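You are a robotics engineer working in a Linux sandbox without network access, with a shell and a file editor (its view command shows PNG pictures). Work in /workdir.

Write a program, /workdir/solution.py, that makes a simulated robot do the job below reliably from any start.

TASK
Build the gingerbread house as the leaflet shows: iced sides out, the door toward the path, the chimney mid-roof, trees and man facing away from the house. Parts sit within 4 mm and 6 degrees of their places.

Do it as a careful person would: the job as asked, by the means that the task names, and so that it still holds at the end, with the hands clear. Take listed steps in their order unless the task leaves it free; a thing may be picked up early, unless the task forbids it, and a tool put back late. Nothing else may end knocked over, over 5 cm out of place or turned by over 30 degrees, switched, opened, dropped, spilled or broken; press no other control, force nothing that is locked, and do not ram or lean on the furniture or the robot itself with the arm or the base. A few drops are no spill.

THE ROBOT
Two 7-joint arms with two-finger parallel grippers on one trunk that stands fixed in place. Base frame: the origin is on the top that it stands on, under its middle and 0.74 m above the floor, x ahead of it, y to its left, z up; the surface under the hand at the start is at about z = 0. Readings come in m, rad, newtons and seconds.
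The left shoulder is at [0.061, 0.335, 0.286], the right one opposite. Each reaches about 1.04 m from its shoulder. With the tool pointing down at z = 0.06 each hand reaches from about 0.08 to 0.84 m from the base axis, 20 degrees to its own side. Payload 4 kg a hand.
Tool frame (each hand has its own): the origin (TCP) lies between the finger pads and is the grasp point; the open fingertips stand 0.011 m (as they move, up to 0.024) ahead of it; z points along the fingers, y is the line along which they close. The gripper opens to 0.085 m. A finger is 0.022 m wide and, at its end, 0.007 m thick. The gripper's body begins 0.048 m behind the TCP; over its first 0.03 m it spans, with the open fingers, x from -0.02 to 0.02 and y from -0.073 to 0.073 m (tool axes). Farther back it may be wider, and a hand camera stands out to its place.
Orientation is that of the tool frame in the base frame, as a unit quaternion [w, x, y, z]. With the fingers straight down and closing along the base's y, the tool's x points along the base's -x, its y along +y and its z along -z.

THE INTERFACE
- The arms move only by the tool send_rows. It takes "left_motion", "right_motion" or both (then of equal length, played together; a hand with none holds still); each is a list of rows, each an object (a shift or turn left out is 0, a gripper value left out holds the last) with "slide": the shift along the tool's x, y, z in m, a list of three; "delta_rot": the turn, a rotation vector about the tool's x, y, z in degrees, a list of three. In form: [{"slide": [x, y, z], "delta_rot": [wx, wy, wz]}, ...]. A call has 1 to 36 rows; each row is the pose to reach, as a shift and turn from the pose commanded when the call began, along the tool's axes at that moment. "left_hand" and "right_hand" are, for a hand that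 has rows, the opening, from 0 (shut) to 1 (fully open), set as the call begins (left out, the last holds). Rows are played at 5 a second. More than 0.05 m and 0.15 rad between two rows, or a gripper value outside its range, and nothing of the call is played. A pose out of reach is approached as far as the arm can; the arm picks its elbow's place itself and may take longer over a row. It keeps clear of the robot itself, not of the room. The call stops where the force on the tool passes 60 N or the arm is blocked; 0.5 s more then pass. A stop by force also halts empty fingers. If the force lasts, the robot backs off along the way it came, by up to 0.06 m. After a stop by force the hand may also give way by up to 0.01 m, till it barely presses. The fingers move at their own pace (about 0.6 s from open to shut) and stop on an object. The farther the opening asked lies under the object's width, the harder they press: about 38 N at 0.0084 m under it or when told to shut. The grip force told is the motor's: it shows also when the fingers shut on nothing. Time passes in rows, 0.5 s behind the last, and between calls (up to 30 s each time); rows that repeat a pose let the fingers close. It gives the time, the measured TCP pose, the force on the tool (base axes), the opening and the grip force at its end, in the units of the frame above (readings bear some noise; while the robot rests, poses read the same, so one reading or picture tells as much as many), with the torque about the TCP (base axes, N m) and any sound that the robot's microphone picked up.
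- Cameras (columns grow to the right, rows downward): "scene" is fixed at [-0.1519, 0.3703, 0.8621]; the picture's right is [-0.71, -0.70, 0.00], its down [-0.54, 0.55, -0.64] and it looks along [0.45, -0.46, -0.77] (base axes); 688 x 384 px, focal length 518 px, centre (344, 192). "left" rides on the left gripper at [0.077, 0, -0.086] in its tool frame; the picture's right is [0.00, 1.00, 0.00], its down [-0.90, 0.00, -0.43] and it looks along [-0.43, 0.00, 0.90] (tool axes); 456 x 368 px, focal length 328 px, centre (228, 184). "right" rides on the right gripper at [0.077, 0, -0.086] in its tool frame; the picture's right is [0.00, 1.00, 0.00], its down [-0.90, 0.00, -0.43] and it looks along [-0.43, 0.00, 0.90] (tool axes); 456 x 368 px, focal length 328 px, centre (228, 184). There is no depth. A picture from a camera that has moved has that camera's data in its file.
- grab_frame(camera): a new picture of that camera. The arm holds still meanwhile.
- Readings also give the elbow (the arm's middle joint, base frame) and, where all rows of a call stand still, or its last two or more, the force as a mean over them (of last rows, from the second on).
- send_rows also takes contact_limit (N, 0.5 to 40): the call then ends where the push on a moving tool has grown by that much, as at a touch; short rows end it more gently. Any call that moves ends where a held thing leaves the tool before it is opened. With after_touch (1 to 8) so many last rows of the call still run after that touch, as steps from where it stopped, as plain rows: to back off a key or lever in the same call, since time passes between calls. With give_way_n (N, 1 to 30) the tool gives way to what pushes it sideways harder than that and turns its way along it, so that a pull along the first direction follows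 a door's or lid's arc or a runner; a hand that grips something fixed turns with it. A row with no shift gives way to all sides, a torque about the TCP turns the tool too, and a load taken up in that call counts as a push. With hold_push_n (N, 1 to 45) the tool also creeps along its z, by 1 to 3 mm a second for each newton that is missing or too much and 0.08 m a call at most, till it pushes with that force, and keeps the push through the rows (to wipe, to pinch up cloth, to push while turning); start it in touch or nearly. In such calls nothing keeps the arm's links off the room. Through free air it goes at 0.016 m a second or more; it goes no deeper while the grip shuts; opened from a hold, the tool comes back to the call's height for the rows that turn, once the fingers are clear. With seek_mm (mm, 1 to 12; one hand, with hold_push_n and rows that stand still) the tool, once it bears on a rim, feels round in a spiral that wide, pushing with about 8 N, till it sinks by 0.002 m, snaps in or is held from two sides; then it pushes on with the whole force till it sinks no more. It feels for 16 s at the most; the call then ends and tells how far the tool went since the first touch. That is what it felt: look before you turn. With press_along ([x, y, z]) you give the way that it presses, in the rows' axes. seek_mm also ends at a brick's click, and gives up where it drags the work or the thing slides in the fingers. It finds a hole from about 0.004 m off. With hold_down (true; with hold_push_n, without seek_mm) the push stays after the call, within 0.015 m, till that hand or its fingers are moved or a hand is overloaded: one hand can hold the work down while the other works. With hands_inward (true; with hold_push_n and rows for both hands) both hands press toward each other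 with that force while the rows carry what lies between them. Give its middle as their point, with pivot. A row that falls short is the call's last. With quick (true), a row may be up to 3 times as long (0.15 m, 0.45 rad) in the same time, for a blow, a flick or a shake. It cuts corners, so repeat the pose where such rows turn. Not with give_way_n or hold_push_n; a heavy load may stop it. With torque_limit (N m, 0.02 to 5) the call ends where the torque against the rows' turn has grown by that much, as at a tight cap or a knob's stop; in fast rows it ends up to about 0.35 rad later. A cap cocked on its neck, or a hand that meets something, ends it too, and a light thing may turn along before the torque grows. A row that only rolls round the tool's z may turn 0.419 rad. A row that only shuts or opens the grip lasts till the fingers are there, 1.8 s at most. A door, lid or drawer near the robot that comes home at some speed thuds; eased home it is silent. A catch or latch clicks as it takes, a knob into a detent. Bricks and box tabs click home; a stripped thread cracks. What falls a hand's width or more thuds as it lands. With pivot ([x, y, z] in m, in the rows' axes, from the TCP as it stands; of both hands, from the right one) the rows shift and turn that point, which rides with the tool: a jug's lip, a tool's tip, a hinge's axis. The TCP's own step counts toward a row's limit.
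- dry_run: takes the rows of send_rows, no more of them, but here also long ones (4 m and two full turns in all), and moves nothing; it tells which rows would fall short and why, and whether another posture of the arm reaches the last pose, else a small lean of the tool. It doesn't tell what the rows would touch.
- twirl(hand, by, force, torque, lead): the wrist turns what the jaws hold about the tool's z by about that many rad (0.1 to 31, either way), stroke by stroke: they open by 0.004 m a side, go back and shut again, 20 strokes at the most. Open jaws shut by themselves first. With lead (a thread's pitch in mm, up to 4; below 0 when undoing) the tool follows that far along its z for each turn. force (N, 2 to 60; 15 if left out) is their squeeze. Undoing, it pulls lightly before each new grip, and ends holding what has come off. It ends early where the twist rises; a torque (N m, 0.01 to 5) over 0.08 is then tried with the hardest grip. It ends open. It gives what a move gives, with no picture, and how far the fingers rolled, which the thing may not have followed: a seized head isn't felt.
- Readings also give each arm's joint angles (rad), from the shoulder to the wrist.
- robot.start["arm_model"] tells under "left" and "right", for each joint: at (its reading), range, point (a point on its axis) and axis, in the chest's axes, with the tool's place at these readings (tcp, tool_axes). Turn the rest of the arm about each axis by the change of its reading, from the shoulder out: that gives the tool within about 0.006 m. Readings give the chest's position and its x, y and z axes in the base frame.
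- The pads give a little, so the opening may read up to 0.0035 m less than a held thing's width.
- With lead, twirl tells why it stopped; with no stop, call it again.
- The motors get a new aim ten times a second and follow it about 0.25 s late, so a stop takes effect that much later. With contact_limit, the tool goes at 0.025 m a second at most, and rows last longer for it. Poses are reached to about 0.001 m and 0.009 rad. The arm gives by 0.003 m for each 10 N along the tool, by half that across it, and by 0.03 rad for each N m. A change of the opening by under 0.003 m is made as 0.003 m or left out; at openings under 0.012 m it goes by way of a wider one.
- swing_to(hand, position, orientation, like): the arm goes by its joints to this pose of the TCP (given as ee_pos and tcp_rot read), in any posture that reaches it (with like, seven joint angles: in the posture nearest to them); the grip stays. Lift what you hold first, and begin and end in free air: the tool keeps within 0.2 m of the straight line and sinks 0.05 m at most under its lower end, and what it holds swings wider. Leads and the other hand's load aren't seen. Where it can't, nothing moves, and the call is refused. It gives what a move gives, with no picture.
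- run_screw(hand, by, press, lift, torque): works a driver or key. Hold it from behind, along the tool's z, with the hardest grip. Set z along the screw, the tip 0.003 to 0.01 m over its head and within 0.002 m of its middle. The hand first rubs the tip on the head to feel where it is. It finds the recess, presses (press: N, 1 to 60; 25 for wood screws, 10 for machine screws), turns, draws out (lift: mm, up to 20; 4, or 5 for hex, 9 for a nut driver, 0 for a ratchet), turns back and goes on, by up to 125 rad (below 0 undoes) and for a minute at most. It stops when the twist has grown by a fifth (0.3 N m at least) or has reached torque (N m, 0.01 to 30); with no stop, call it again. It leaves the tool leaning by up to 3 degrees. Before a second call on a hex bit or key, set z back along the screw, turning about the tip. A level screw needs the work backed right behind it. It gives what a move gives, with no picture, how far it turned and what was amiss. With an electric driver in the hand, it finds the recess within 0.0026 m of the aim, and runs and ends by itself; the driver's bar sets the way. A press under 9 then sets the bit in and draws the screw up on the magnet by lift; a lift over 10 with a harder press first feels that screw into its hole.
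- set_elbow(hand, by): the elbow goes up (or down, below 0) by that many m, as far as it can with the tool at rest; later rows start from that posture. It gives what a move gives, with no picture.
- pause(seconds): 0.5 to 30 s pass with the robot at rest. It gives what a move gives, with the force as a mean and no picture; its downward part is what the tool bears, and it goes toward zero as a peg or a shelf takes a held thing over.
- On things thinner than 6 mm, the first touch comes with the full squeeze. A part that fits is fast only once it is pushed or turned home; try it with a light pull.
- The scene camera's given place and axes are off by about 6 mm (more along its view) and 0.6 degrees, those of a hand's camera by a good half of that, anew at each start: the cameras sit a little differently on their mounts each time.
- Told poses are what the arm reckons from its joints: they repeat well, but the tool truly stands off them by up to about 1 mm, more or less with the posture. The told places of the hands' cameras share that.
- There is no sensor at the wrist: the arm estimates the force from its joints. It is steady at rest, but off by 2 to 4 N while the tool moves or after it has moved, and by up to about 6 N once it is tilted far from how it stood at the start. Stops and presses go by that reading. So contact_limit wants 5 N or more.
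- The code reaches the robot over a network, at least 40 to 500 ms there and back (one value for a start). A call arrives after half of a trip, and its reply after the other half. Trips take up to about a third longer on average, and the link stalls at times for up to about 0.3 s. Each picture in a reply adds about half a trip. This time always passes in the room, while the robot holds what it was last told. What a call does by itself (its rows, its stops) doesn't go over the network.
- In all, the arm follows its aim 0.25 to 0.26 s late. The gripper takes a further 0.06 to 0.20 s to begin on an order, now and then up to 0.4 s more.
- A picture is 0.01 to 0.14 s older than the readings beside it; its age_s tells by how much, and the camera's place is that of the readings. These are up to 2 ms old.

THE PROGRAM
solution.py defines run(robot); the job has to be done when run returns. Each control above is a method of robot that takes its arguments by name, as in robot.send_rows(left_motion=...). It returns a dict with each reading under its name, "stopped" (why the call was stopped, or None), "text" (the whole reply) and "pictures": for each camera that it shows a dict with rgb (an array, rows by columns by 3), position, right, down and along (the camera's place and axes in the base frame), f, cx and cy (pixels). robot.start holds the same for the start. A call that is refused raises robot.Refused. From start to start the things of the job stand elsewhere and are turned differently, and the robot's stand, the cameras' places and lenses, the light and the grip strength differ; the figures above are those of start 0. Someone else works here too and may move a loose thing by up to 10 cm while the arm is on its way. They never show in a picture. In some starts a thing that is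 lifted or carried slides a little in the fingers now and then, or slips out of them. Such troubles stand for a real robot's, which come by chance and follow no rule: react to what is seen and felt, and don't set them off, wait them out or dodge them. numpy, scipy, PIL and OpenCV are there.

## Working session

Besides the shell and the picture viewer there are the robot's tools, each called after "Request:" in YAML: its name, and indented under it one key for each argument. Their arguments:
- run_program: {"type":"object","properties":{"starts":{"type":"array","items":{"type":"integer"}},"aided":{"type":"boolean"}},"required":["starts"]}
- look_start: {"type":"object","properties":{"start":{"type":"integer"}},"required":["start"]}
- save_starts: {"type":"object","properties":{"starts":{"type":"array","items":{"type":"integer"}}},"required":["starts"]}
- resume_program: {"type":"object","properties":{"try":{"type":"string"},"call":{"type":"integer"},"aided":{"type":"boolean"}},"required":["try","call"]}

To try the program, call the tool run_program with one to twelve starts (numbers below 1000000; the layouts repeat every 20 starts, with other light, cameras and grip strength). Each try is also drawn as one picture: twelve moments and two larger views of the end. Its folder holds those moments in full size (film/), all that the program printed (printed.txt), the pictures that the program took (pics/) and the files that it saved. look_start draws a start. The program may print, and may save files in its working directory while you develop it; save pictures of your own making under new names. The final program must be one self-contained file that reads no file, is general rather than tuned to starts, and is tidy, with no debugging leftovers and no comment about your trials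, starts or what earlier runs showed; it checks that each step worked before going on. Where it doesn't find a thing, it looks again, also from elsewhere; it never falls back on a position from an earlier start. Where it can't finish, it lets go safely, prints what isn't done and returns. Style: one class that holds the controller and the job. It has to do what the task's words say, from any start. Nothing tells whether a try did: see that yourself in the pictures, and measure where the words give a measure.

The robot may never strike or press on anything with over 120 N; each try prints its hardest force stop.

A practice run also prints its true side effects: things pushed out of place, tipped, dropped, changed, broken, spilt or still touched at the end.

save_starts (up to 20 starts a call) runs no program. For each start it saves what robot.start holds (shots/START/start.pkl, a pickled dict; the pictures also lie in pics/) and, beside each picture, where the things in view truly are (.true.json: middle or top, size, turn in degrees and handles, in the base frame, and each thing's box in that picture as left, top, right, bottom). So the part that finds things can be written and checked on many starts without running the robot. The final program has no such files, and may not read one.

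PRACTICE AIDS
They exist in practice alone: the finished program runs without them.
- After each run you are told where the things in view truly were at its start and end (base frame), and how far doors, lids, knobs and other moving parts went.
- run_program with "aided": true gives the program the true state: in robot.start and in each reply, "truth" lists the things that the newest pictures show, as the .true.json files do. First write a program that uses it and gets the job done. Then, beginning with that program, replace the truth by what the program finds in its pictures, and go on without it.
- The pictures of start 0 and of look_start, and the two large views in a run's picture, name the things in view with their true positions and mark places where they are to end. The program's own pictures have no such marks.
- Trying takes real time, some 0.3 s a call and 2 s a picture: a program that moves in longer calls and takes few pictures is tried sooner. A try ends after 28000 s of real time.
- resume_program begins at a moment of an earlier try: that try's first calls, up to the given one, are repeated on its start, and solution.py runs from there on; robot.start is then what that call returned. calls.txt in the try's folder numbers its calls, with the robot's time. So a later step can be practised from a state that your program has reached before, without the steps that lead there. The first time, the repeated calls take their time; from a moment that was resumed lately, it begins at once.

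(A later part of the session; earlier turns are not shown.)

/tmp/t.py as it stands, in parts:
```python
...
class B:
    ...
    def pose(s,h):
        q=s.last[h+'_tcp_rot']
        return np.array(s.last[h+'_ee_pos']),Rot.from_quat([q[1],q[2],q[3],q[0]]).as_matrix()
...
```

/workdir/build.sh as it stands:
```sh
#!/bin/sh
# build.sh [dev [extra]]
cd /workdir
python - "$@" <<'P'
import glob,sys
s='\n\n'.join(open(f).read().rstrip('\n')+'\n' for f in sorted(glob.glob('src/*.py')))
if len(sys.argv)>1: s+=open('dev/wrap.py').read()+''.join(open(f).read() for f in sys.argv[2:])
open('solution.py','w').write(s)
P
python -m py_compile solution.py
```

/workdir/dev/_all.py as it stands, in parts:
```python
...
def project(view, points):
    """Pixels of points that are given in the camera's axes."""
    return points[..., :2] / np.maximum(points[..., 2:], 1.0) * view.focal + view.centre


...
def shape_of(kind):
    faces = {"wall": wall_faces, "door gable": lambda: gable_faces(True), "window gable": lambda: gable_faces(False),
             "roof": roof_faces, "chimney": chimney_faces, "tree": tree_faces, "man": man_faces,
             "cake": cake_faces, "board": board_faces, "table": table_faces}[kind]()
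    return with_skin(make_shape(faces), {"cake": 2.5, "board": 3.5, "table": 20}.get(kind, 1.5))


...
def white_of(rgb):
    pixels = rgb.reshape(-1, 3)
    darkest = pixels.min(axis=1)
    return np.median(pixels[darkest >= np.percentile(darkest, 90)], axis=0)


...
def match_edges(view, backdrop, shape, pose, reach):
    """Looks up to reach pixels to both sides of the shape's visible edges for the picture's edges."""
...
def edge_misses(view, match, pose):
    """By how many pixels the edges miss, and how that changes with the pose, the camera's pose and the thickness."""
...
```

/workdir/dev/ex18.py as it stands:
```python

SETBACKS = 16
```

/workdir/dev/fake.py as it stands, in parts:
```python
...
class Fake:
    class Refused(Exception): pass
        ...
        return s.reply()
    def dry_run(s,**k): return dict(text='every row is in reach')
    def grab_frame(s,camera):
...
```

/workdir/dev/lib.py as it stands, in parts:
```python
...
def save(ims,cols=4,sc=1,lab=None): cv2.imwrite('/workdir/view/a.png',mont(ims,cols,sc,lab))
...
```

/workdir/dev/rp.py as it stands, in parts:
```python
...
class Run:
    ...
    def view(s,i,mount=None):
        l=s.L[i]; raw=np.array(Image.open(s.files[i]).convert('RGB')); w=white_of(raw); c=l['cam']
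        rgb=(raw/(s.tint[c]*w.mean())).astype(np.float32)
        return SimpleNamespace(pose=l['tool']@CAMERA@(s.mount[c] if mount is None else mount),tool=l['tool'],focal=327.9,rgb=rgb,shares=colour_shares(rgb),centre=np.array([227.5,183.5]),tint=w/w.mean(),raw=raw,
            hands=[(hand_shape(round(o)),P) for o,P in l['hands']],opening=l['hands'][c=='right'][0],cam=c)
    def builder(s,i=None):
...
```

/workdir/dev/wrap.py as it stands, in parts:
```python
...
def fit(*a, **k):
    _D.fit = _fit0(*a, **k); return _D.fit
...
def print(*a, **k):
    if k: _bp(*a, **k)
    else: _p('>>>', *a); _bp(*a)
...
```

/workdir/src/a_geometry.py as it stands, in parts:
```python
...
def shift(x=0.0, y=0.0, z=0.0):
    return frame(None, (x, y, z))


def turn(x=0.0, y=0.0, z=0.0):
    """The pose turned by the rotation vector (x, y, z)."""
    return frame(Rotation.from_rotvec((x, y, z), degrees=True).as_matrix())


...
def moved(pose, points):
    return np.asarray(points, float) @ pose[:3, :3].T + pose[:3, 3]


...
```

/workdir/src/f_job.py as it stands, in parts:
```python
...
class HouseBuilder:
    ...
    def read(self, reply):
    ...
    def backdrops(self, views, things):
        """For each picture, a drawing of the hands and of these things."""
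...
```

```bash
cd /workdir && cat > e6.py <<'P'
s=open('dev/fake.py').read()
if 'def swing_to' not in s:
    s=s.replace("    def dry_run(s,**k)","    def swing_to(s,**k): raise s.Refused('no')\n    def dry_run(s,**k)")
    open('dev/fake.py','w').write(s)
P
python e6.py; ./build.sh dev dev/ex18.py; python dev/fake.py | tail -2
```

```text
The gingerbread house is built.
```

Request:
run_program:
  starts: [210,211,212,213,214,215,216,217,218,219]

```text
start 210: the program ran to its end; ended at 588 s after 290 calls; force stops 0; side effects: none; picture: runs/030_start210/film.png
truly, at the start (base frame, m): cake board middle [0.32, 0.003, 0.022], turned -90.0 degrees; gingerbread wall middle [0.231, 0.193, 0.044], turned -90.0 degrees; gingerbread wall middle [0.291, 0.193, 0.044], turned -90.0 degrees; gingerbread door gable middle [0.356, 0.198, 0.062], turned -90.0 degrees; gingerbread window gable middle [0.426, 0.197, 0.062], turned -90.0 degrees; gingerbread roof middle [0.32, -0.174, 0.023], turned 97.0 degrees; gingerbread roof middle [0.423, -0.188, 0.023], turned -90.0 degrees; gingerbread chimney middle [0.41, -0.299, 0.033], turned -172.0 degrees; gingerbread tree middle [0.244, -0.142, 0.045], turned -90.0 degrees; gingerbread man middle [0.244, -0.209, 0.042], turned -90.0 degrees; gingerbread tree middle [0.244, -0.277, 0.045], turned -90.0 degrees; leaflet middle [0.6, -0.175, 0.133], turned -90.0 degrees; yellow t-shirt middle [0.624, 0.186, 0.035], its own corners (two of the hem, then the upper outer ends) [[0.648, 0.126, 0.001], [0.601, 0.177, 0.001], [0.635, 0.292, 0.001], [0.663, 0.21, 0.001]], the middle of its top edge [0.645, 0.202, 0.077], 17% lying open; parts board middle [0.325, 0.003, 0.011], turned -90.0 degrees
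truly, at the end (base frame, m): cake board middle [0.32, 0.003, 0.022], turned -90.0 degrees; gingerbread wall middle [0.35, 0.041, 0.054], turned -180.0 degrees; gingerbread wall middle [0.35, -0.035, 0.054], turned 0.0 degrees; gingerbread door gable middle [0.31, 0.003, 0.072], turned -90.0 degrees; gingerbread window gable middle [0.39, 0.003, 0.072], turned 90.0 degrees; gingerbread roof middle [0.35, 0.039, 0.107], turned 180.0 degrees; gingerbread roof middle [0.35, -0.032, 0.107], turned 0.0 degrees; gingerbread chimney middle [0.35, 0.003, 0.138], turned 90.0 degrees; gingerbread tree middle [0.269, 0.075, 0.055], turned -90.0 degrees; gingerbread man middle [0.238, -0.028, 0.052], turned -90.0 degrees; gingerbread tree middle [0.267, -0.069, 0.055], turned -90.0 degrees
The gingerbread house is built.

start 211: the program ran to its end; ended at 858 s after 393 calls; force stops 0; side effects: none; picture: runs/030_start211/film.png
truly, at the start (base frame, m): cake board middle [0.271, 0.037, 0.022], turned -89.0 degrees; gingerbread wall middle [0.178, 0.226, 0.044], turned -89.0 degrees; gingerbread wall middle [0.238, 0.227, 0.044], turned -89.0 degrees; gingerbread door gable middle [0.303, 0.233, 0.062], turned -89.0 degrees; gingerbread window gable middle [0.373, 0.234, 0.062], turned -89.0 degrees; gingerbread roof middle [0.278, -0.153, 0.023], turned -89.0 degrees; gingerbread roof middle [0.378, -0.151, 0.023], turned -89.0 degrees; gingerbread chimney middle [0.237, -0.254, 0.033], turned -23.0 degrees; gingerbread tree middle [0.198, -0.109, 0.045], turned -89.0 degrees; gingerbread man middle [0.2, -0.176, 0.042], turned -89.0 degrees; gingerbread tree middle [0.201, -0.244, 0.045], turned -89.0 degrees; leaflet middle [0.55,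 -0.175, 0.133], turned -90.0 degrees; yellow t-shirt middle [0.574, 0.186, 0.035], its own corners (two of the hem, then the upper outer ends) [[0.598, 0.126, 0.001], [0.551, 0.177, 0.001], [0.585, 0.292, 0.001], [0.613, 0.21, 0.001]], the middle of its top edge [0.595, 0.202, 0.077], 17% lying open; parts board middle [0.276, 0.037, 0.011], turned -89.0 degrees
truly, at the end (base frame, m): cake board middle [0.271, 0.037, 0.022], turned -89.0 degrees; gingerbread wall middle [0.302, -0.001, 0.054], turned 0.0 degrees; gingerbread wall middle [0.301, 0.075, 0.054], turned 180.0 degrees; gingerbread door gable middle [0.261, 0.038, 0.072], turned -89.0 degrees; gingerbread window gable middle [0.341, 0.037, 0.072], turned 90.0 degrees; gingerbread roof middle [0.301, 0.073, 0.107], turned 180.0 degrees; gingerbread roof middle [0.302, 0.002, 0.107], turned 0.0 degrees; gingerbread chimney middle [0.302, 0.037, 0.138], turned -90.0 degrees; gingerbread tree middle [0.218, 0.109, 0.055], turned -89.0 degrees; gingerbread man middle [0.189, 0.006, 0.052], turned -89.0 degrees; gingerbread tree middle [0.22, -0.036, 0.055], turned -89.0 degrees
Looking again: the window gable does not go into its place.
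The gingerbread house is built.

start 212: the program ran to its end; ended at 635 s after 338 calls; force stops 0; side effects: none; picture: runs/030_start212/film.png
truly, at the start (base frame, m): cake board middle [0.32, -0.045, 0.022], turned -89.0 degrees; gingerbread wall middle [0.228, 0.144, 0.044], turned -89.0 degrees; gingerbread wall middle [0.288, 0.145, 0.044], turned -89.0 degrees; gingerbread door gable middle [0.353, 0.151, 0.062], turned -89.0 degrees; gingerbread window gable middle [0.423, 0.152, 0.062], turned -89.0 degrees; gingerbread roof middle [0.327, -0.235, 0.023], turned -89.0 degrees; gingerbread roof middle [0.427, -0.233, 0.023], turned -89.0 degrees; gingerbread chimney middle [0.326, -0.326, 0.033], turned -55.0 degrees; gingerbread tree middle [0.247, -0.191, 0.045], turned -89.0 degrees; gingerbread man middle [0.248, -0.258, 0.042], turned -89.0 degrees; gingerbread tree middle [0.249, -0.326, 0.045], turned -89.0 degrees; yellow t-shirt middle [0.624, 0.136, 0.035], its own corners (two of the hem, then the upper outer ends) [[0.648, 0.076, 0.001], [0.601, 0.127, 0.001], [0.635, 0.242, 0.001], [0.663, 0.16, 0.001]], the middle of its top edge [0.645, 0.152, 0.077], 17% lying open; parts board middle [0.325, -0.045, 0.011], turned -89.0 degrees; leaflet middle [0.604, -0.191, 0.133], turned -90.0 degrees
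truly, at the end (base frame, m): cake board middle [0.32, -0.044, 0.022], turned -90.0 degrees; gingerbread wall middle [0.35, -0.005, 0.054], turned -179.0 degrees; gingerbread wall middle [0.351, -0.081, 0.054], turned 1.0 degrees; gingerbread door gable middle [0.311, -0.043, 0.072], turned -90.0 degrees; gingerbread window gable middle [0.391, -0.043, 0.072], turned 90.0 degrees; gingerbread roof middle [0.351, -0.007, 0.107], turned -180.0 degrees; gingerbread roof middle [0.35, -0.079, 0.107], turned 0.0 degrees; gingerbread chimney middle [0.351, -0.043, 0.138], turned 90.0 degrees; gingerbread tree middle [0.267, 0.029, 0.055], turned -90.0 degrees; gingerbread man middle [0.238, -0.075, 0.052], turned -90.0 degrees; gingerbread tree middle [0.27, -0.116, 0.055], turned -89.0 degrees
Looking again: the roof is not where it was.
The gingerbread house is built.

start 213: the program ran to its end; ended at 865 s after 407 calls; force stops 0; side effects: none; picture: runs/030_start213/film.png
truly, at the start (base frame, m): cake board middle [0.321, 0.018, 0.022], turned -88.0 degrees; gingerbread wall middle [0.225, 0.205, 0.044], turned -88.0 degrees; gingerbread wall middle [0.285, 0.207, 0.044], turned -88.0 degrees; gingerbread door gable middle [0.35, 0.214, 0.062], turned -88.0 degrees; gingerbread window gable middle [0.42, 0.216, 0.062], turned -88.0 degrees; gingerbread roof middle [0.334, -0.163, 0.023], turned 80.0 degrees; gingerbread roof middle [0.431, -0.169, 0.023], turned -88.0 degrees; gingerbread chimney middle [0.411, -0.299, 0.033], turned -123.0 degrees; gingerbread tree middle [0.251, -0.129, 0.045], turned -88.0 degrees; gingerbread man middle [0.253, -0.196, 0.042], turned -88.0 degrees; gingerbread tree middle [0.255, -0.264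, 0.045], turned -88.0 degrees; leaflet middle [0.6, -0.175, 0.133], turned -90.0 degrees; yellow t-shirt middle [0.624, 0.186, 0.035], its own corners (two of the hem, then the upper outer ends) [[0.648, 0.126, 0.001], [0.601, 0.177, 0.001], [0.635, 0.292, 0.001], [0.663, 0.21, 0.001]], the middle of its top edge [0.645, 0.202, 0.077], 17% lying open; parts board middle [0.326, 0.018, 0.011], turned -88.0 degrees
truly, at the end (base frame, m): cake board middle [0.321, 0.018, 0.022], turned -88.0 degrees; gingerbread wall middle [0.225, 0.205, 0.044], turned -88.0 degrees; gingerbread wall middle [0.285, 0.207, 0.044], turned -88.0 degrees; gingerbread door gable middle [0.35, 0.214, 0.062], turned -88.0 degrees; gingerbread window gable middle [0.42, 0.216, 0.062], turned -88.0 degrees; gingerbread roof middle [0.334, -0.163, 0.023], turned 80.0 degrees; gingerbread roof middle [0.431, -0.169, 0.023], turned -88.0 degrees; gingerbread chimney middle [0.411, -0.299, 0.033], turned -123.0 degrees; gingerbread tree middle [0.251, -0.129, 0.045], turned -88.0 degrees; gingerbread man middle [0.253, -0.196, 0.042], turned -88.0 degrees; gingerbread tree middle [0.255, -0.264, 0.045], turned -88.0 degrees
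Looking again: the cake board is not to be made out.
Looking again: the cake board is not to be made out.
Looking again: the cake board is not to be made out.
Looking again: the cake board is not to be made out.
Looking again: the cake board is not to be made out.
Looking again: the cake board is not to be made out.
Looking again: the cake board is not to be made out.
Looking again: the cake board is not to be made out.
Looking again: the cake board is not to be made out.
Looking again: the cake board is not to be made out.
Looking again: the cake board is not to be made out.
Looking again: the cake board is not to be made out.
Looking again: the cake board is not to be made out.
Looking again: the cake board is not to be made out.
Looking again: the cake board is not to be made out.
Looking again: the cake board is not to be made out.
Not in place: wall, wall, door gable, window gable, roof, roof, chimney, tree, tree, man.

start 214: the program ran to its end; ended at 637 s after 299 calls; force stops 0; side effects: none; picture: runs/030_start214/film.png
truly, at the start (base frame, m): cake board middle [0.316, 0.02, 0.022], turned -93.0 degrees; gingerbread wall middle [0.236, 0.215, 0.044], turned -93.0 degrees; gingerbread wall middle [0.295, 0.212, 0.044], turned -93.0 degrees; gingerbread door gable middle [0.361, 0.213, 0.062], turned -93.0 degrees; gingerbread window gable middle [0.431, 0.21, 0.062], turned -93.0 degrees; gingerbread roof middle [0.31, -0.17, 0.023], turned -93.0 degrees; gingerbread roof middle [0.41, -0.175, 0.023], turned -93.0 degrees; gingerbread chimney middle [0.42, -0.341, 0.015], turned -100.0 degrees; gingerbread tree middle [0.233, -0.121, 0.045], turned -93.0 degrees; gingerbread man middle [0.23, -0.187, 0.042], turned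 -93.0 degrees; gingerbread tree middle [0.227, -0.255, 0.045], turned -93.0 degrees; leaflet middle [0.6, -0.175, 0.133], turned -90.0 degrees; yellow t-shirt middle [0.624, 0.186, 0.035], its own corners (two of the hem, then the upper outer ends) [[0.648, 0.126, 0.001], [0.601, 0.177, 0.001], [0.635, 0.292, 0.001], [0.663, 0.21, 0.001]], the middle of its top edge [0.645, 0.202, 0.077], 17% lying open; parts board middle [0.321, 0.02, 0.011], turned -93.0 degrees
truly, at the end (base frame, m): cake board middle [0.316, 0.021, 0.022], turned -93.0 degrees; gingerbread wall middle [0.344, -0.019, 0.054], turned -3.0 degrees; gingerbread wall middle [0.348, 0.057, 0.054], turned 177.0 degrees; gingerbread door gable middle [0.306, 0.021, 0.072], turned -93.0 degrees; gingerbread window gable middle [0.386, 0.017, 0.072], turned 87.0 degrees; gingerbread roof middle [0.347, 0.054, 0.107], turned 177.0 degrees; gingerbread roof middle [0.345, -0.017, 0.107], turned -3.0 degrees; gingerbread chimney middle [0.346, 0.019, 0.138], turned -93.0 degrees; gingerbread tree middle [0.268, 0.095, 0.055], turned -93.0 degrees; gingerbread man middle [0.233, -0.005, 0.052], turned -93.0 degrees; gingerbread tree middle [0.26, -0.048, 0.055], turned -93.0 degrees
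The gingerbread house is built.

start 215: the program ran to its end; ended at 403 s after 227 calls; force stops 0; side effects: none; picture: runs/030_start215/film.png
truly, at the start (base frame, m): cake board middle [0.32, 0.045, 0.022], turned -91.0 degrees; gingerbread wall middle [0.232, 0.235, 0.044], turned -91.0 degrees; gingerbread wall middle [0.292, 0.235, 0.044], turned -91.0 degrees; gingerbread door gable middle [0.357, 0.239, 0.062], turned -91.0 degrees; gingerbread window gable middle [0.427, 0.239, 0.062], turned -91.0 degrees; gingerbread roof middle [0.322, -0.146, 0.023], turned -91.0 degrees; gingerbread roof middle [0.422, -0.146, 0.023], turned -91.0 degrees; gingerbread chimney middle [0.455, -0.319, 0.015], turned -64.0 degrees; gingerbread tree middle [0.244, -0.1, 0.045], turned -91.0 degrees; gingerbread man middle [0.243, -0.167, 0.042], turned -91.0 degrees; gingerbread tree middle [0.243, -0.235, 0.045], turned -91.0 degrees; yellow t-shirt middle [0.624, 0.186, 0.035], its own corners (two of the hem, then the upper outer ends) [[0.648, 0.126, 0.001], [0.601, 0.177, 0.001], [0.635, 0.292, 0.001], [0.663, 0.211, 0.001]], the middle of its top edge [0.645, 0.202, 0.077], 17% lying open; parts board middle [0.325, 0.044, 0.011], turned -91.0 degrees; leaflet middle [0.602, -0.17, 0.133], turned -88.0 degrees
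truly, at the end (base frame, m): cake board middle [0.32, 0.045, 0.022], turned -91.0 degrees; gingerbread wall middle [0.35, 0.082, 0.054], turned 179.0 degrees; gingerbread wall middle [0.35, 0.006, 0.054], turned -1.0 degrees; gingerbread door gable middle [0.31, 0.045, 0.072], turned -90.0 degrees; gingerbread window gable middle [0.427, 0.239, 0.062], turned -91.0 degrees; gingerbread roof middle [0.322, -0.145, 0.023], turned -91.0 degrees; gingerbread roof middle [0.422, -0.146, 0.023], turned -91.0 degrees; gingerbread tree middle [0.244, -0.1, 0.045], turned -91.0 degrees; gingerbread man middle [0.243, -0.167, 0.042], turned -91.0 degrees; gingerbread tree middle [0.243, -0.235, 0.045], turned -91.0 degrees; parts board middle [0.325, 0.044, 0.011], turned -91.0 degrees
Looking again: the door gable does not go into its place.
Looking again: the left hand did not get where it was sent.
Looking again: the left hand did not get where it was sent.
Looking again: the left hand did not get where it was sent.
Looking again: the left hand did not get where it was sent.
Looking again: the left hand did not get where it was sent.
Looking again: the left hand did not get where it was sent.
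Looking again: the left hand did not get where it was sent.
Looking again: the left hand did not get where it was sent.
Looking again: the left hand did not get where it was sent.
Looking again: the left hand did not get where it was sent.
Looking again: the left hand did not get where it was sent.
Looking again: the left hand did not get where it was sent.
Looking again: the left hand did not get where it was sent.
Looking again: the left hand did not get where it was sent.
Looking again: the left hand did not get where it was sent.
The left hand stays where it is: the left hand did not get where it was sent.
Not in place: window gable, roof, roof, chimney, tree, tree, man.

start 216: the program ran to its end; ended at 544 s after 298 calls; force stops 0; side effects: none; picture: runs/030_start216/film.png
truly, at the start (base frame, m): cake board middle [0.307, 0.032, 0.022], turned -93.0 degrees; gingerbread wall middle [0.228, 0.227, 0.044], turned -93.0 degrees; gingerbread wall middle [0.288, 0.224, 0.044], turned -93.0 degrees; gingerbread door gable middle [0.353, 0.225, 0.062], turned -93.0 degrees; gingerbread window gable middle [0.423, 0.221, 0.062], turned -93.0 degrees; gingerbread roof middle [0.301, -0.158, 0.023], turned -93.0 degrees; gingerbread roof middle [0.4, -0.163, 0.023], turned -93.0 degrees; gingerbread chimney middle [0.402, -0.296, 0.033], turned 42.0 degrees; gingerbread tree middle [0.224, -0.108, 0.045], turned -93.0 degrees; gingerbread man middle [0.22, -0.175, 0.042], turned -93.0 degrees; gingerbread tree middle [0.217, -0.243, 0.045], turned -93.0 degrees; leaflet middle [0.6, -0.17, 0.133], turned -92.0 degrees; yellow t-shirt middle [0.624, 0.186, 0.035], its own corners (two of the hem, then the upper outer ends) [[0.648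, 0.126, 0.001], [0.601, 0.177, 0.001], [0.635, 0.292, 0.001], [0.663, 0.211, 0.001]], the middle of its top edge [0.645, 0.202, 0.077], 17% lying open; parts board middle [0.312, 0.032, 0.011], turned -93.0 degrees
truly, at the end (base frame, m): cake board middle [0.307, 0.032, 0.022], turned -93.0 degrees; gingerbread wall middle [0.339, 0.069, 0.054], turned 177.0 degrees; gingerbread wall middle [0.335, -0.007, 0.054], turned -3.0 degrees; gingerbread door gable middle [0.298, 0.034, 0.072], turned -93.0 degrees; gingerbread window gable middle [0.377, 0.029, 0.072], turned 87.0 degrees; gingerbread roof middle [0.34, 0.067, 0.107], turned 177.0 degrees; gingerbread roof middle [0.335, -0.004, 0.107], turned -3.0 degrees; gingerbread chimney middle [0.337, 0.032, 0.138], turned -93.0 degrees; gingerbread tree middle [0.259, 0.107, 0.055], turned -93.0 degrees; gingerbread man middle [0.224, 0.008, 0.052], turned -93.0 degrees; gingerbread tree middle [0.251, -0.036, 0.055], turned -93.0 degrees
The gingerbread house is built.

start 217: the program ran to its end; ended at 862 s after 387 calls; force stops 0; side effects: none; picture: runs/030_start217/film.png
truly, at the start (base frame, m): cake board middle [0.332, -0.025, 0.022], turned -90.0 degrees; gingerbread wall middle [0.24, 0.165, 0.044], turned -90.0 degrees; gingerbread wall middle [0.3, 0.165, 0.044], turned -90.0 degrees; gingerbread door gable middle [0.365, 0.171, 0.062], turned -90.0 degrees; gingerbread window gable middle [0.435, 0.171, 0.062], turned -90.0 degrees; gingerbread roof middle [0.337, -0.215, 0.023], turned -90.0 degrees; gingerbread roof middle [0.437, -0.214, 0.023], turned -90.0 degrees; gingerbread chimney middle [0.454, -0.338, 0.033], turned 20.0 degrees; gingerbread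 tree middle [0.257, -0.17, 0.045], turned -90.0 degrees; gingerbread man middle [0.258, -0.237, 0.042], turned -90.0 degrees; gingerbread tree middle [0.258, -0.305, 0.045], turned -90.0 degrees; leaflet middle [0.6, -0.225, 0.133], turned -90.0 degrees; yellow t-shirt middle [0.624, 0.136, 0.035], its own corners (two of the hem, then the upper outer ends) [[0.648, 0.076, 0.001], [0.601, 0.127, 0.001], [0.635, 0.242, 0.001], [0.663, 0.16, 0.001]], the middle of its top edge [0.645, 0.152, 0.077], 17% lying open; parts board middle [0.337, -0.025, 0.011], turned -90.0 degrees
truly, at the end (base frame, m): cake board middle [0.331, -0.025, 0.022], turned -90.0 degrees; gingerbread wall middle [0.361, 0.014, 0.054], turned -179.0 degrees; gingerbread wall middle [0.362, -0.062, 0.054], turned 1.0 degrees; gingerbread door gable middle [0.321, -0.024, 0.072], turned -90.0 degrees; gingerbread window gable middle [0.402, -0.023, 0.072], turned 91.0 degrees; gingerbread roof middle [0.361, 0.012, 0.107], turned -179.0 degrees; gingerbread roof middle [0.362, -0.06, 0.107], turned 1.0 degrees; gingerbread chimney middle [0.361, -0.024, 0.138], turned 91.0 degrees; gingerbread tree middle [0.279, 0.048, 0.055], turned -90.0 degrees; gingerbread man middle [0.249, -0.056, 0.052], turned -90.0 degrees; gingerbread tree middle [0.28, -0.097, 0.055], turned -90.0 degrees
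Looking again: the right hand got no hold on the roof.
Looking again: the tree slipped out of the left hand.
The gingerbread house is built.

start 218: the program ran to its end; ended at 544 s after 290 calls; force stops 0; side effects: none; picture: runs/030_start218/film.png
truly, at the start (base frame, m): cake board middle [0.283, 0.037, 0.022], turned -94.0 degrees; gingerbread wall middle [0.236, 0.214, 0.044], turned -89.0 degrees; gingerbread wall middle [0.296, 0.215, 0.044], turned -89.0 degrees; gingerbread door gable middle [0.361, 0.221, 0.062], turned -89.0 degrees; gingerbread window gable middle [0.431, 0.223, 0.062], turned -89.0 degrees; gingerbread roof middle [0.336, -0.164, 0.023], turned -89.0 degrees; gingerbread roof middle [0.436, -0.162, 0.023], turned -89.0 degrees; gingerbread chimney middle [0.307, -0.259, 0.033], turned -51.0 degrees; gingerbread tree middle [0.257, -0.12, 0.045], turned -89.0 degrees; gingerbread man middle [0.258, -0.187, 0.042], turned -89.0 degrees; gingerbread tree middle [0.259, -0.255, 0.045], turned -89.0 degrees; leaflet middle [0.6, -0.175, 0.133], turned -90.0 degrees; yellow t-shirt middle [0.624, 0.186, 0.035], its own corners (two of the hem, then the upper outer ends) [[0.648, 0.126, 0.001], [0.601, 0.177, 0.001], [0.635, 0.292, 0.001], [0.663, 0.21, 0.001]], the middle of its top edge [0.645, 0.202, 0.077], 17% lying open; parts board middle [0.334, 0.026, 0.011], turned -89.0 degrees
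truly, at the end (base frame, m): cake board middle [0.283, 0.037, 0.022], turned -94.0 degrees; gingerbread wall middle [0.316, 0.073, 0.054], turned 177.0 degrees; gingerbread wall middle [0.311, -0.003, 0.054], turned -3.0 degrees; gingerbread door gable middle [0.273, 0.038, 0.072], turned -94.0 degrees; gingerbread window gable middle [0.353, 0.033, 0.072], turned 86.0 degrees; gingerbread roof middle [0.311, 0.0, 0.107], turned -4.0 degrees; gingerbread roof middle [0.316, 0.071, 0.107], turned 176.0 degrees; gingerbread chimney middle [0.313, 0.036, 0.138], turned -94.0 degrees; gingerbread tree middle [0.236, 0.113, 0.055], turned -94.0 degrees; gingerbread man middle [0.199, 0.012, 0.052], turned -94.0 degrees; gingerbread tree middle [0.227, -0.031, 0.055], turned -94.0 degrees
The gingerbread house is built.

start 219: the program ran to its end; ended at 299 s after 138 calls; force stops 0; side effects: none; picture: runs/030_start219/film.png
truly, at the start (base frame, m): cake board middle [0.325, 0.005, 0.022], turned -89.0 degrees; gingerbread wall middle [0.232, 0.194, 0.044], turned -89.0 degrees; gingerbread wall middle [0.292, 0.195, 0.044], turned -89.0 degrees; gingerbread door gable middle [0.356, 0.201, 0.062], turned -89.0 degrees; gingerbread window gable middle [0.426, 0.203, 0.062], turned -89.0 degrees; gingerbread roof middle [0.333, -0.184, 0.023], turned -89.0 degrees; gingerbread roof middle [0.433, -0.182, 0.023], turned -89.0 degrees; gingerbread chimney middle [0.464, -0.306, 0.033], turned 165.0 degrees; gingerbread tree middle [0.253, -0.141, 0.045], turned -89.0 degrees; gingerbread man middle [0.255, -0.208, 0.042], turned -89.0 degrees; gingerbread tree middle [0.256, -0.276, 0.045], turned -89.0 degrees; leaflet middle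 [0.605, -0.169, 0.133], turned -89.0 degrees; yellow t-shirt middle [0.624, 0.186, 0.035], its own corners (two of the hem, then the upper outer ends) [[0.648, 0.126, 0.001], [0.601, 0.177, 0.001], [0.635, 0.292, 0.001], [0.663, 0.21, 0.001]], the middle of its top edge [0.645, 0.202, 0.077], 17% lying open; parts board middle [0.33, 0.006, 0.011], turned -89.0 degrees
truly, at the end (base frame, m): cake board middle [0.325, 0.005, 0.022], turned -89.0 degrees; gingerbread wall middle [0.354, 0.044, 0.054], turned -179.0 degrees; gingerbread wall middle [0.356, -0.032, 0.054], turned 1.0 degrees; gingerbread door gable middle [0.315, 0.006, 0.072], turned -89.0 degrees; gingerbread window gable middle [0.426, 0.203, 0.062], turned -89.0 degrees; gingerbread roof middle [0.333, -0.184, 0.023], turned -89.0 degrees; gingerbread roof middle [0.433, -0.182, 0.023], turned -89.0 degrees; gingerbread tree middle [0.253, -0.141, 0.045], turned -89.0 degrees; gingerbread man middle [0.255, -0.208, 0.042], turned -89.0 degrees; parts board middle [0.33, 0.006, 0.011], turned -89.0 degrees
Looking again: the left hand did not get where it was sent.
Looking again: the left hand did not get where it was sent.
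Looking again: the left hand did not get where it was sent.
Looking again: the left hand did not get where it was sent.
Looking again: the left hand did not get where it was sent.
Looking again: the left hand did not get where it was sent.
Looking again: the left hand did not get where it was sent.
Looking again: the left hand did not get where it was sent.
Looking again: the left hand did not get where it was sent.
Looking again: the left hand did not get where it was sent.
Looking again: the left hand did not get where it was sent.
Looking again: the left hand did not get where it was sent.
Looking again: the left hand did not get where it was sent.
Looking again: the left hand did not get where it was sent.
Looking again: the left hand did not get where it was sent.
Looking again: the left hand did not get where it was sent.
The left hand stays where it is: the left hand did not get where it was sent.
Not in place: window gable, roof, roof, chimney, tree, tree, man.
```

```bash
cd /workdir; echo == 213; grep -vE 'joints|parked' runs/030_start213/log.txt | head -12 | cut -c1-170; echo == 219; W=230 ./lg 030_start219 '>>>' 8 | head -26; echo == 215;  grep -n '>>>' runs/030_start215/log.txt | head -3
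```

```text
== 213
[   0.0 c0 cpu0] SURVEY
[  11.8 c5 cpu1] find cake [315.   24.9  22.    0.    0.  -88.4] sup 0.31 
[  26.4 c12 cpu1] calibrate left False sup 0.53 [0. 0. 0. 0. 0. 0.] 
[  30.7 c14 cpu2] find cake [315.   25.1  22.    0.    0.  -88.4] sup 0.31 
[  44.8 c21 cpu2] calibrate left False sup 0.54 [0. 0. 0. 0. 0. 0.] 
[  49.2 c23 cpu3] find cake [314.7  24.9  22.    0.    0.  -88.4] sup 0.31 
[  63.4 c30 cpu4] calibrate left False sup 0.53 [0. 0. 0. 0. 0. 0.] 
[  63.4 c30 cpu4] >>> Looking again: the cake board is not to be made out.
[  63.4 c30 cpu4] SURVEY
[  79.1 c37 cpu4] calibrate left False sup 0.53 [0. 0. 0. 0. 0. 0.] 
[  83.6 c39 cpu5] find cake [314.6  24.8  22.    0.    0.  -88.3] sup 0.33 
[  98.0 c46 cpu6] calibrate left False sup 0.52 [0. 0. 0. 0. 0. 0.] 
== 219
[270.3 c118] PLAN window gable [427.2 203.2 11.9 0.2 -0.2 -88.8] left grasp [-8.1 0. 79.9 0. 165. 0.] w 5.8 cost 0.40 
[270.3 c118] parked right -0.74 -0.07 -0.05 1.95 0.00 1.26 1.55
[270.3 c119] NOT IN REACH left hand would fall short: row 4, 5, 6, 7, 8, 9, 10, 11, 12, 13, 14, 15, 16, 17, 18, 19, 20, 21, 22, 23, 24, 25, 26, 27, 28 (row 4: the arm would meet the robot's body; short by 0.043 m and 0.035 rad; an
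[270.3 c119] PLAN window gable [427.2 203.2 11.9 0.2 -0.2 -88.8] left grasp [-8.1 0. 79.9 178.5 0. 23.5] w 5.8 cost 0.40 
[270.3 c119] parked right -0.74 -0.07 -0.05 1.95 0.00 1.26 1.55
[270.3 c120] NOT IN REACH left hand would fall short: row 5, 6, 7, 8, 9, 10, 11, 12, 13, 14, 15, 16, 17, 18, 19, 20, 21, 22, 23, 24, 25 (row 5: the arm would meet the robot's body; short by 0.078 m and 0.192 rad; another posture o
[270.3 c120] PLAN window gable [427.2 203.2 11.9 0.2 -0.2 -88.8] right grasp [0. 0. 83.8 0. 180. 0.] w 5.8 cost 0.60 
[278.3 c121] TEXT ["left hand out of reach, approached as far as the arm can: row 8 (row 8: the arm would meet the robot's body; short by 0.022 m and 0.052 rad)"]
[278.3 c121] >>> Looking again: the left hand did not get where it was sent.
[278.3 c121] SURVEY
[278.3 c121] parked right -0.74 -0.07 -0.05 1.95 0.00 1.26 1.55
[281.6 c123] TEXT ["left hand out of reach, approached as far as the arm can: row 1 (row 1: the arm would meet the robot's body; short by 0.035 m and 0.087 rad)"]
[281.6 c123] >>> Looking again: the left hand did not get where it was sent.
[281.6 c123] SURVEY
[281.6 c123] parked right -0.74 -0.07 -0.05 1.95 0.00 1.26 1.55
[282.7 c124] TEXT ["left hand out of reach, approached as far as the arm can: row 1 (row 1: the arm would meet the robot's body; short by 0.035 m and 0.087 rad)"]
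[282.7 c124] >>> Looking again: the left hand did not get where it was sent.
[282.7 c124] SURVEY
[282.7 c124] parked right -0.74 -0.07 -0.05 1.95 0.00 1.26 1.55
[283.9 c125] TEXT ["left hand out of reach, approached as far as the arm can: row 1 (row 1: the arm would meet the robot's body; short by 0.035 m and 0.087 rad)"]
[283.9 c125] >>> Looking again: the left hand did not get where it was sent.
[283.9 c125] SURVEY
[283.9 c125] parked right -0.74 -0.07 -0.05 1.95 0.00 1.26 1.55
[285.0 c126] TEXT ["left hand out of reach, approached as far as the arm can: row 1 (row 1: the arm would meet the robot's body; short by 0.035 m and 0.087 rad)"]
[285.0 c126] >>> Looking again: the left hand did not get where it was sent.
[285.0 c126] SURVEY
== 215
121:[ 263.8 c142 cpu73] >>> Looking again: the door gable does not go into its place.
205:[ 389.3 c211 cpu86] >>> Looking again: the left hand did not get where it was sent.
209:[ 391.9 c213 cpu86] >>> Looking again: the left hand did not get where it was sent.
```

```bash
cd /workdir && python -m dev.sh 030_start213 0,1,2,3 2 1 2>&1 | tail -3; ls runs/030_start213/pics | head -12
```

```text
    rgb=(raw/(s.tint[c]*w.mean())).astype(np.float32)
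              ~~~~~~^^^
KeyError: 'left'
000_left.json
000_left.png
000_right.json
000_right.png
000_scene.json
000_scene.png
007_left.json
007_left.png
009_left.json
009_left.png
012_left.json
012_left.png
```

```bash
cd /workdir && python - <<'P'
import glob
from PIL import Image
fs=sorted([f for f in glob.glob('runs/030_start213/pics/*.png') if '/000_' not in f],key=lambda f:int(f.split('/')[-1].split('_')[0]))[:4]
print(fs)
im=Image.new('RGB',(912,736))
for i,f in enumerate(fs): im.paste(Image.open(f),((i%2)*456,(i//2)*368))
im.save('view/a.png')
P
grep -E 'joints left|PLAN|STOP|TEXT' runs/030_start219/log.txt | sed -n 9,36p | cut -c1-175; echo; sed -n 196,206p runs/030_start215/log.txt | cut -c1-200
```

```text
['runs/030_start213/pics/007_left.png', 'runs/030_start213/pics/009_left.png', 'runs/030_start213/pics/012_left.png', 'runs/030_start213/pics/016_left.png']
[ 113.3 c37 cpu57]    joints left [294. 172. 130.] 0.30 0.43 -0.63 2.13 0.49 0.94 0.29 | 0.78 0.36 0.00 2.14 0.23 0.85 0.60
[ 130.0 c45 cpu58]    joints left [361. -32. 121.] 0.57 0.73 -0.31 1.49 0.01 1.12 -0.85 | 0.76 0.71 0.00 1.49 -0.20 1.15 -0.68
[ 140.2 c52 cpu60]    STOP stopped in row 8 (left hand): the force on the tool changed by as much as was asked; the commanded pose now li [[1.8, 1.1, 0.3]]
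[ 145.5 c55 cpu60]    STOP stopped in row 9 (left hand): the force on the tool changed by as much as was asked; the commanded pose now li [[0.4, 0.4, -0.8]]
[ 155.2 c60 cpu60]    joints left [357. -41. 147.] 0.50 0.64 -0.62 1.64 0.43 0.99 0.29 | 0.89 0.56 0.00 1.65 -0.00 0.93 0.67
[ 155.2 c61 cpu61] PLAN wall [232.4 194.3  11.7  -0.2   0.1 -88.7] right grasp [  0.    0.   46.9   0.  180.    0. ] w 5.8 cost 0.60  
[ 197.4 c80 cpu63]    STOP stopped in row 11 (right hand): the force on the tool changed by as much as was asked; the commanded pose now  [[-0.3, -0.3, -0.2]]
[ 207.1 c86 cpu64] PLAN door gable [357.  201.7  12.1  -0.1   0.1 -88.8] left grasp [  0.    0.   83.8   0.  180.    0. ] w 5.8 cost 0.11  
[ 224.2 c92 cpu64]    joints left [357. 202. 166.] 0.08 0.27 -0.39 2.09 0.14 0.81 -2.15 | 0.40 0.24 0.00 2.10 -0.00 0.80 -2.00
[ 238.8 c100 cpu65]    joints left [315.   5. 210.] 0.57 0.39 -0.45 1.76 0.19 1.04 -2.68 | 0.90 0.35 0.00 1.76 -0.00 1.03 -2.49
[ 252.7 c106 cpu66]    STOP stopped in row 10 (left hand): the force on the tool changed by as much as was asked; the commanded pose now l [[-0.6, 0.2, -1.3]]
[ 270.3 c113 cpu67]    joints left [298.   6. 184.] 0.12 0.99 -1.61 1.82 1.00 1.46 1.19 | 0.94 0.36 0.00 1.84 -0.00 0.94 2.18
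[ 270.3 c114 cpu68] PLAN window gable [427.2 203.2  11.9   0.2  -0.2 -88.8] left grasp [  0.    0.   83.8   0.  180.    0. ] w 5.8 cost 0.00  
[ 270.3 c115 cpu68] PLAN window gable [427.2 203.2  11.9   0.2  -0.2 -88.8] left grasp [  0.    0.   83.8 180.    0.    0. ] w 5.8 cost 0.00  
[ 270.3 c116 cpu69] PLAN window gable [427.2 203.2  11.9   0.2  -0.2 -88.8] left grasp [   8.1    0.    79.9   -0.  -165.    -0. ] w 5.8 cost 0.40  
[ 270.3 c117 cpu69] PLAN window gable [427.2 203.2  11.9   0.2  -0.2 -88.8] left grasp [  8.1   0.   79.9 178.5   0.  -23.5] w 5.8 cost 0.40  
[ 270.3 c118 cpu69] PLAN window gable [427.2 203.2  11.9   0.2  -0.2 -88.8] left grasp [ -8.1   0.   79.9   0.  165.    0. ] w 5.8 cost 0.40  
[ 270.3 c119 cpu69] PLAN window gable [427.2 203.2  11.9   0.2  -0.2 -88.8] left grasp [ -8.1   0.   79.9 178.5   0.   23.5] w 5.8 cost 0.40  
[ 270.3 c120 cpu69] PLAN window gable [427.2 203.2  11.9   0.2  -0.2 -88.8] right grasp [  0.    0.   83.8   0.  180.    0. ] w 5.8 cost 0.60  
[ 278.3 c121 cpu69]    TEXT ["left hand out of reach, approached as far as the arm can: row 8 (row 8: the arm would meet the robot's body; short by 0.022 m and 0.052 rad)"]
[ 281.6 c123 cpu69]    TEXT ["left hand out of reach, approached as far as the arm can: row 1 (row 1: the arm would meet the robot's body; short by 0.035 m and 0.087 rad)"]
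[ 282.7 c124 cpu70]    TEXT ["left hand out of reach, approached as far as the arm can: row 1 (row 1: the arm would meet the robot's body; short by 0.035 m and 0.087 rad)"]
[ 283.9 c125 cpu70]    TEXT ["left hand out of reach, approached as far as the arm can: row 1 (row 1: the arm would meet the robot's body; short by 0.035 m and 0.087 rad)"]
[ 285.0 c126 cpu70]    TEXT ["left hand out of reach, approached as far as the arm can: row 1 (row 1: the arm would meet the robot's body; short by 0.035 m and 0.087 rad)"]
[ 286.2 c127 cpu70]    TEXT ["left hand out of reach, approached as far as the arm can: row 1 (row 1: the arm would meet the robot's body; short by 0.035 m and 0.087 rad)"]
[ 287.3 c128 cpu70]    TEXT ["left hand out of reach, approached as far as the arm can: row 1 (row 1: the arm would meet the robot's body; short by 0.035 m and 0.087 rad)"]
[ 288.5 c129 cpu70]    TEXT ["left hand out of reach, approached as far as the arm can: row 1 (row 1: the arm would meet the robot's body; short by 0.035 m and 0.087 rad)"]
[ 289.7 c130 cpu70]    TEXT ["left hand out of reach, approached as far as the arm can: row 1 (row 1: the arm would meet the robot's body; short by 0.035 m and 0.087 rad)"]

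[ 384.1 c208 cpu85]    NOT IN REACH left hand would fall short: row 4, 5, 6, 7, 8, 9, 10, 11, 12, 13, 14, 15, 16, 17, 18, 19, 20, 21, 22, 23, 24, 25, 26 (row 4: the arm would meet the robot's body; sh
[ 384.1 c208 cpu85] PLAN window gable [426.1 238.8  11.4   0.1  -0.3 -90.4] left grasp [  8.1   0.   79.9 178.5   0.  -23.5] w 5.8 cost 0.41  
[ 384.1 c208 cpu85]    parked right -0.76 -0.07 -0.07 1.95 -0.01 1.26 1.57
[ 384.1 c209 cpu85]    NOT IN REACH left hand would fall short: row 4, 5, 6, 7, 8, 9, 10, 11, 12, 13, 14, 15, 16, 17, 18, 19, 20, 21, 22, 23, 24, 25, 26, 27, 28, 29 (row 4: the arm would meet the robo
[ 384.1 c209 cpu85] PLAN window gable [426.1 238.8  11.4   0.1  -0.3 -90.4] left grasp [   8.1    0.    79.9   -0.  -165.    -0. ] w 5.8 cost 0.41  
[ 384.1 c209 cpu85]    parked right -0.76 -0.07 -0.07 1.95 -0.01 1.26 1.57
[ 384.1 c210 cpu85]    NOT IN REACH left hand would fall short: row 4, 5, 6, 7, 8, 9, 10, 11, 12, 13, 14, 15, 16, 17, 18, 19, 20, 21, 22, 23, 24, 25, 26, 27, 28, 29 (row 4: the arm would meet the robo
[ 384.1 c210 cpu86] PLAN window gable [426.1 238.8  11.4   0.1  -0.3 -90.4] right grasp [  0.    0.   83.8 180.    0.    0. ] w 5.8 cost 0.60  
[ 389.3 c211 cpu86]    TEXT ["left hand out of reach, approached as far as the arm can: row 8 (row 8: the arm would meet the robot's body; short by 0.008 m and 0.017 rad)"]
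[ 389.3 c211 cpu86] >>> Looking again: the left hand did not get where it was sent.
[ 389.3 c211 cpu86] SURVEY
```

View /workdir/view/a.png

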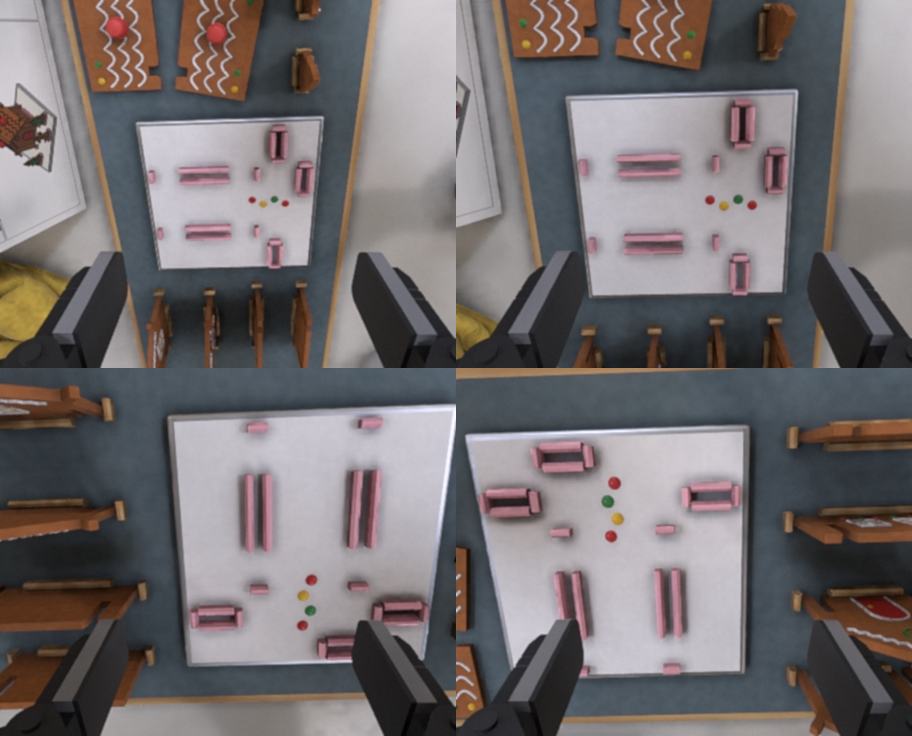

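```bash
cd /workdir && cat > t3.py <<'P'
from dev.rp import *
np.set_printoptions(precision=2,suppress=True,linewidth=200)
R=Run('030_start213'); R.mount['left']=np.eye(4)
raws=[np.array(Image.open(R.files[i]).convert('RGB')) for i in (1,2,3)]
ws=[white_of(r) for r in raws]; print(ws)
R.tint['left']=np.median([w/w.mean() for w in ws],axis=0)
views=[R.view(i) for i in (1,2,3)]; b=R.builder(1)
bd=b.backdrops(views,[])
for start,ms in ((b.cake,(4,4,4,.5,.5,.5)),(shift(321,18,22)@turn(z=-88),(4,4,4,.5,.5,.5)),(b.cake,(8,8,8,1,1,1))):
    f=fit(views,bd,shape_of('cake'),start,(5,5,.3,.05,.05,3),(12,8,5,3,2),ms)
    print(six(f.pose),six(f.mount),f.support,f.length)
f=fit(views,bd,shape_of('cake'),b.cake,(5,5,.3,.05,.05,3),(12,8,5,3,2),(4,4,4,.5,.5,.5))
out=[]
pal=np.array([(150,90,40),(255,255,255),(255,0,0),(0,200,0),(255,255,0),(255,150,200),(220,180,120),(70,90,120),(0,0,0),(0,0,0)],np.uint8)
for v,d in zip(views[:2],bd):
    v.pose=v.pose@f.mount
    m=match_edges(v,d,shape_of('cake'),f.pose,2); miss=edge_misses(v,m,f.pose)[0]
    im=cv2.resize(v.raw,None,fx=1.5,fy=1.5,interpolation=cv2.INTER_CUBIC)
    px=project(v,moved(inv(v.pose)@f.pose,m.points))
    for p,g,a,e in zip(px,m.good,m.alike,miss):
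        if not a: cv2.circle(im,tuple(int(x) for x in (p+.5)*1.5),1,(0,255,0) if g>.5 and abs(e)<1.5 else (255,255,0) if g>0 and abs(e)<1.5 else (255,0,0),-1)
    out.append(np.hstack([im,cv2.resize(pal[v.shares.argmax(0)],None,fx=1.5,fy=1.5,interpolation=0)]))
Image.fromarray(np.vstack(out)).save('view/a.png')
P
./py t3.py; grep -h calibrate runs/025_*/log.txt runs/030_start21[0-24-9]/log.txt | grep -o 'sup [0-9.]*' | sort | uniq -c | head -12
```

```text
[array([187., 183., 190.]), array([197., 194., 203.]), array([200., 195., 203.])]
[314.22  25.28  22.01   0.     0.01 -88.21] [ 2.74  1.01  1.18  0.03 -0.33 -0.1 ] 0.5297731353324348 1873.4555385216781
[321.05  18.87  22.01  -0.     0.01 -88.27] [-4.05 -4.7  -0.63  0.13 -0.33 -0.02] 0.8962561587354188 1848.6198036281025
[314.23  25.28  22.     0.     0.   -88.2 ] [ 2.89  1.01  1.2   0.02 -0.36 -0.12] 0.5290837176072258 1873.5872160416234
      1 sup 0.77
      1 sup 0.79
      1 sup 0.82
      2 sup 0.84
      1 sup 0.85
      1 sup 0.86
      1 sup 0.87
      4 sup 0.88
      3 sup 0.89
      4 sup 0.90
      5 sup 0.91
      8 sup 0.92
```

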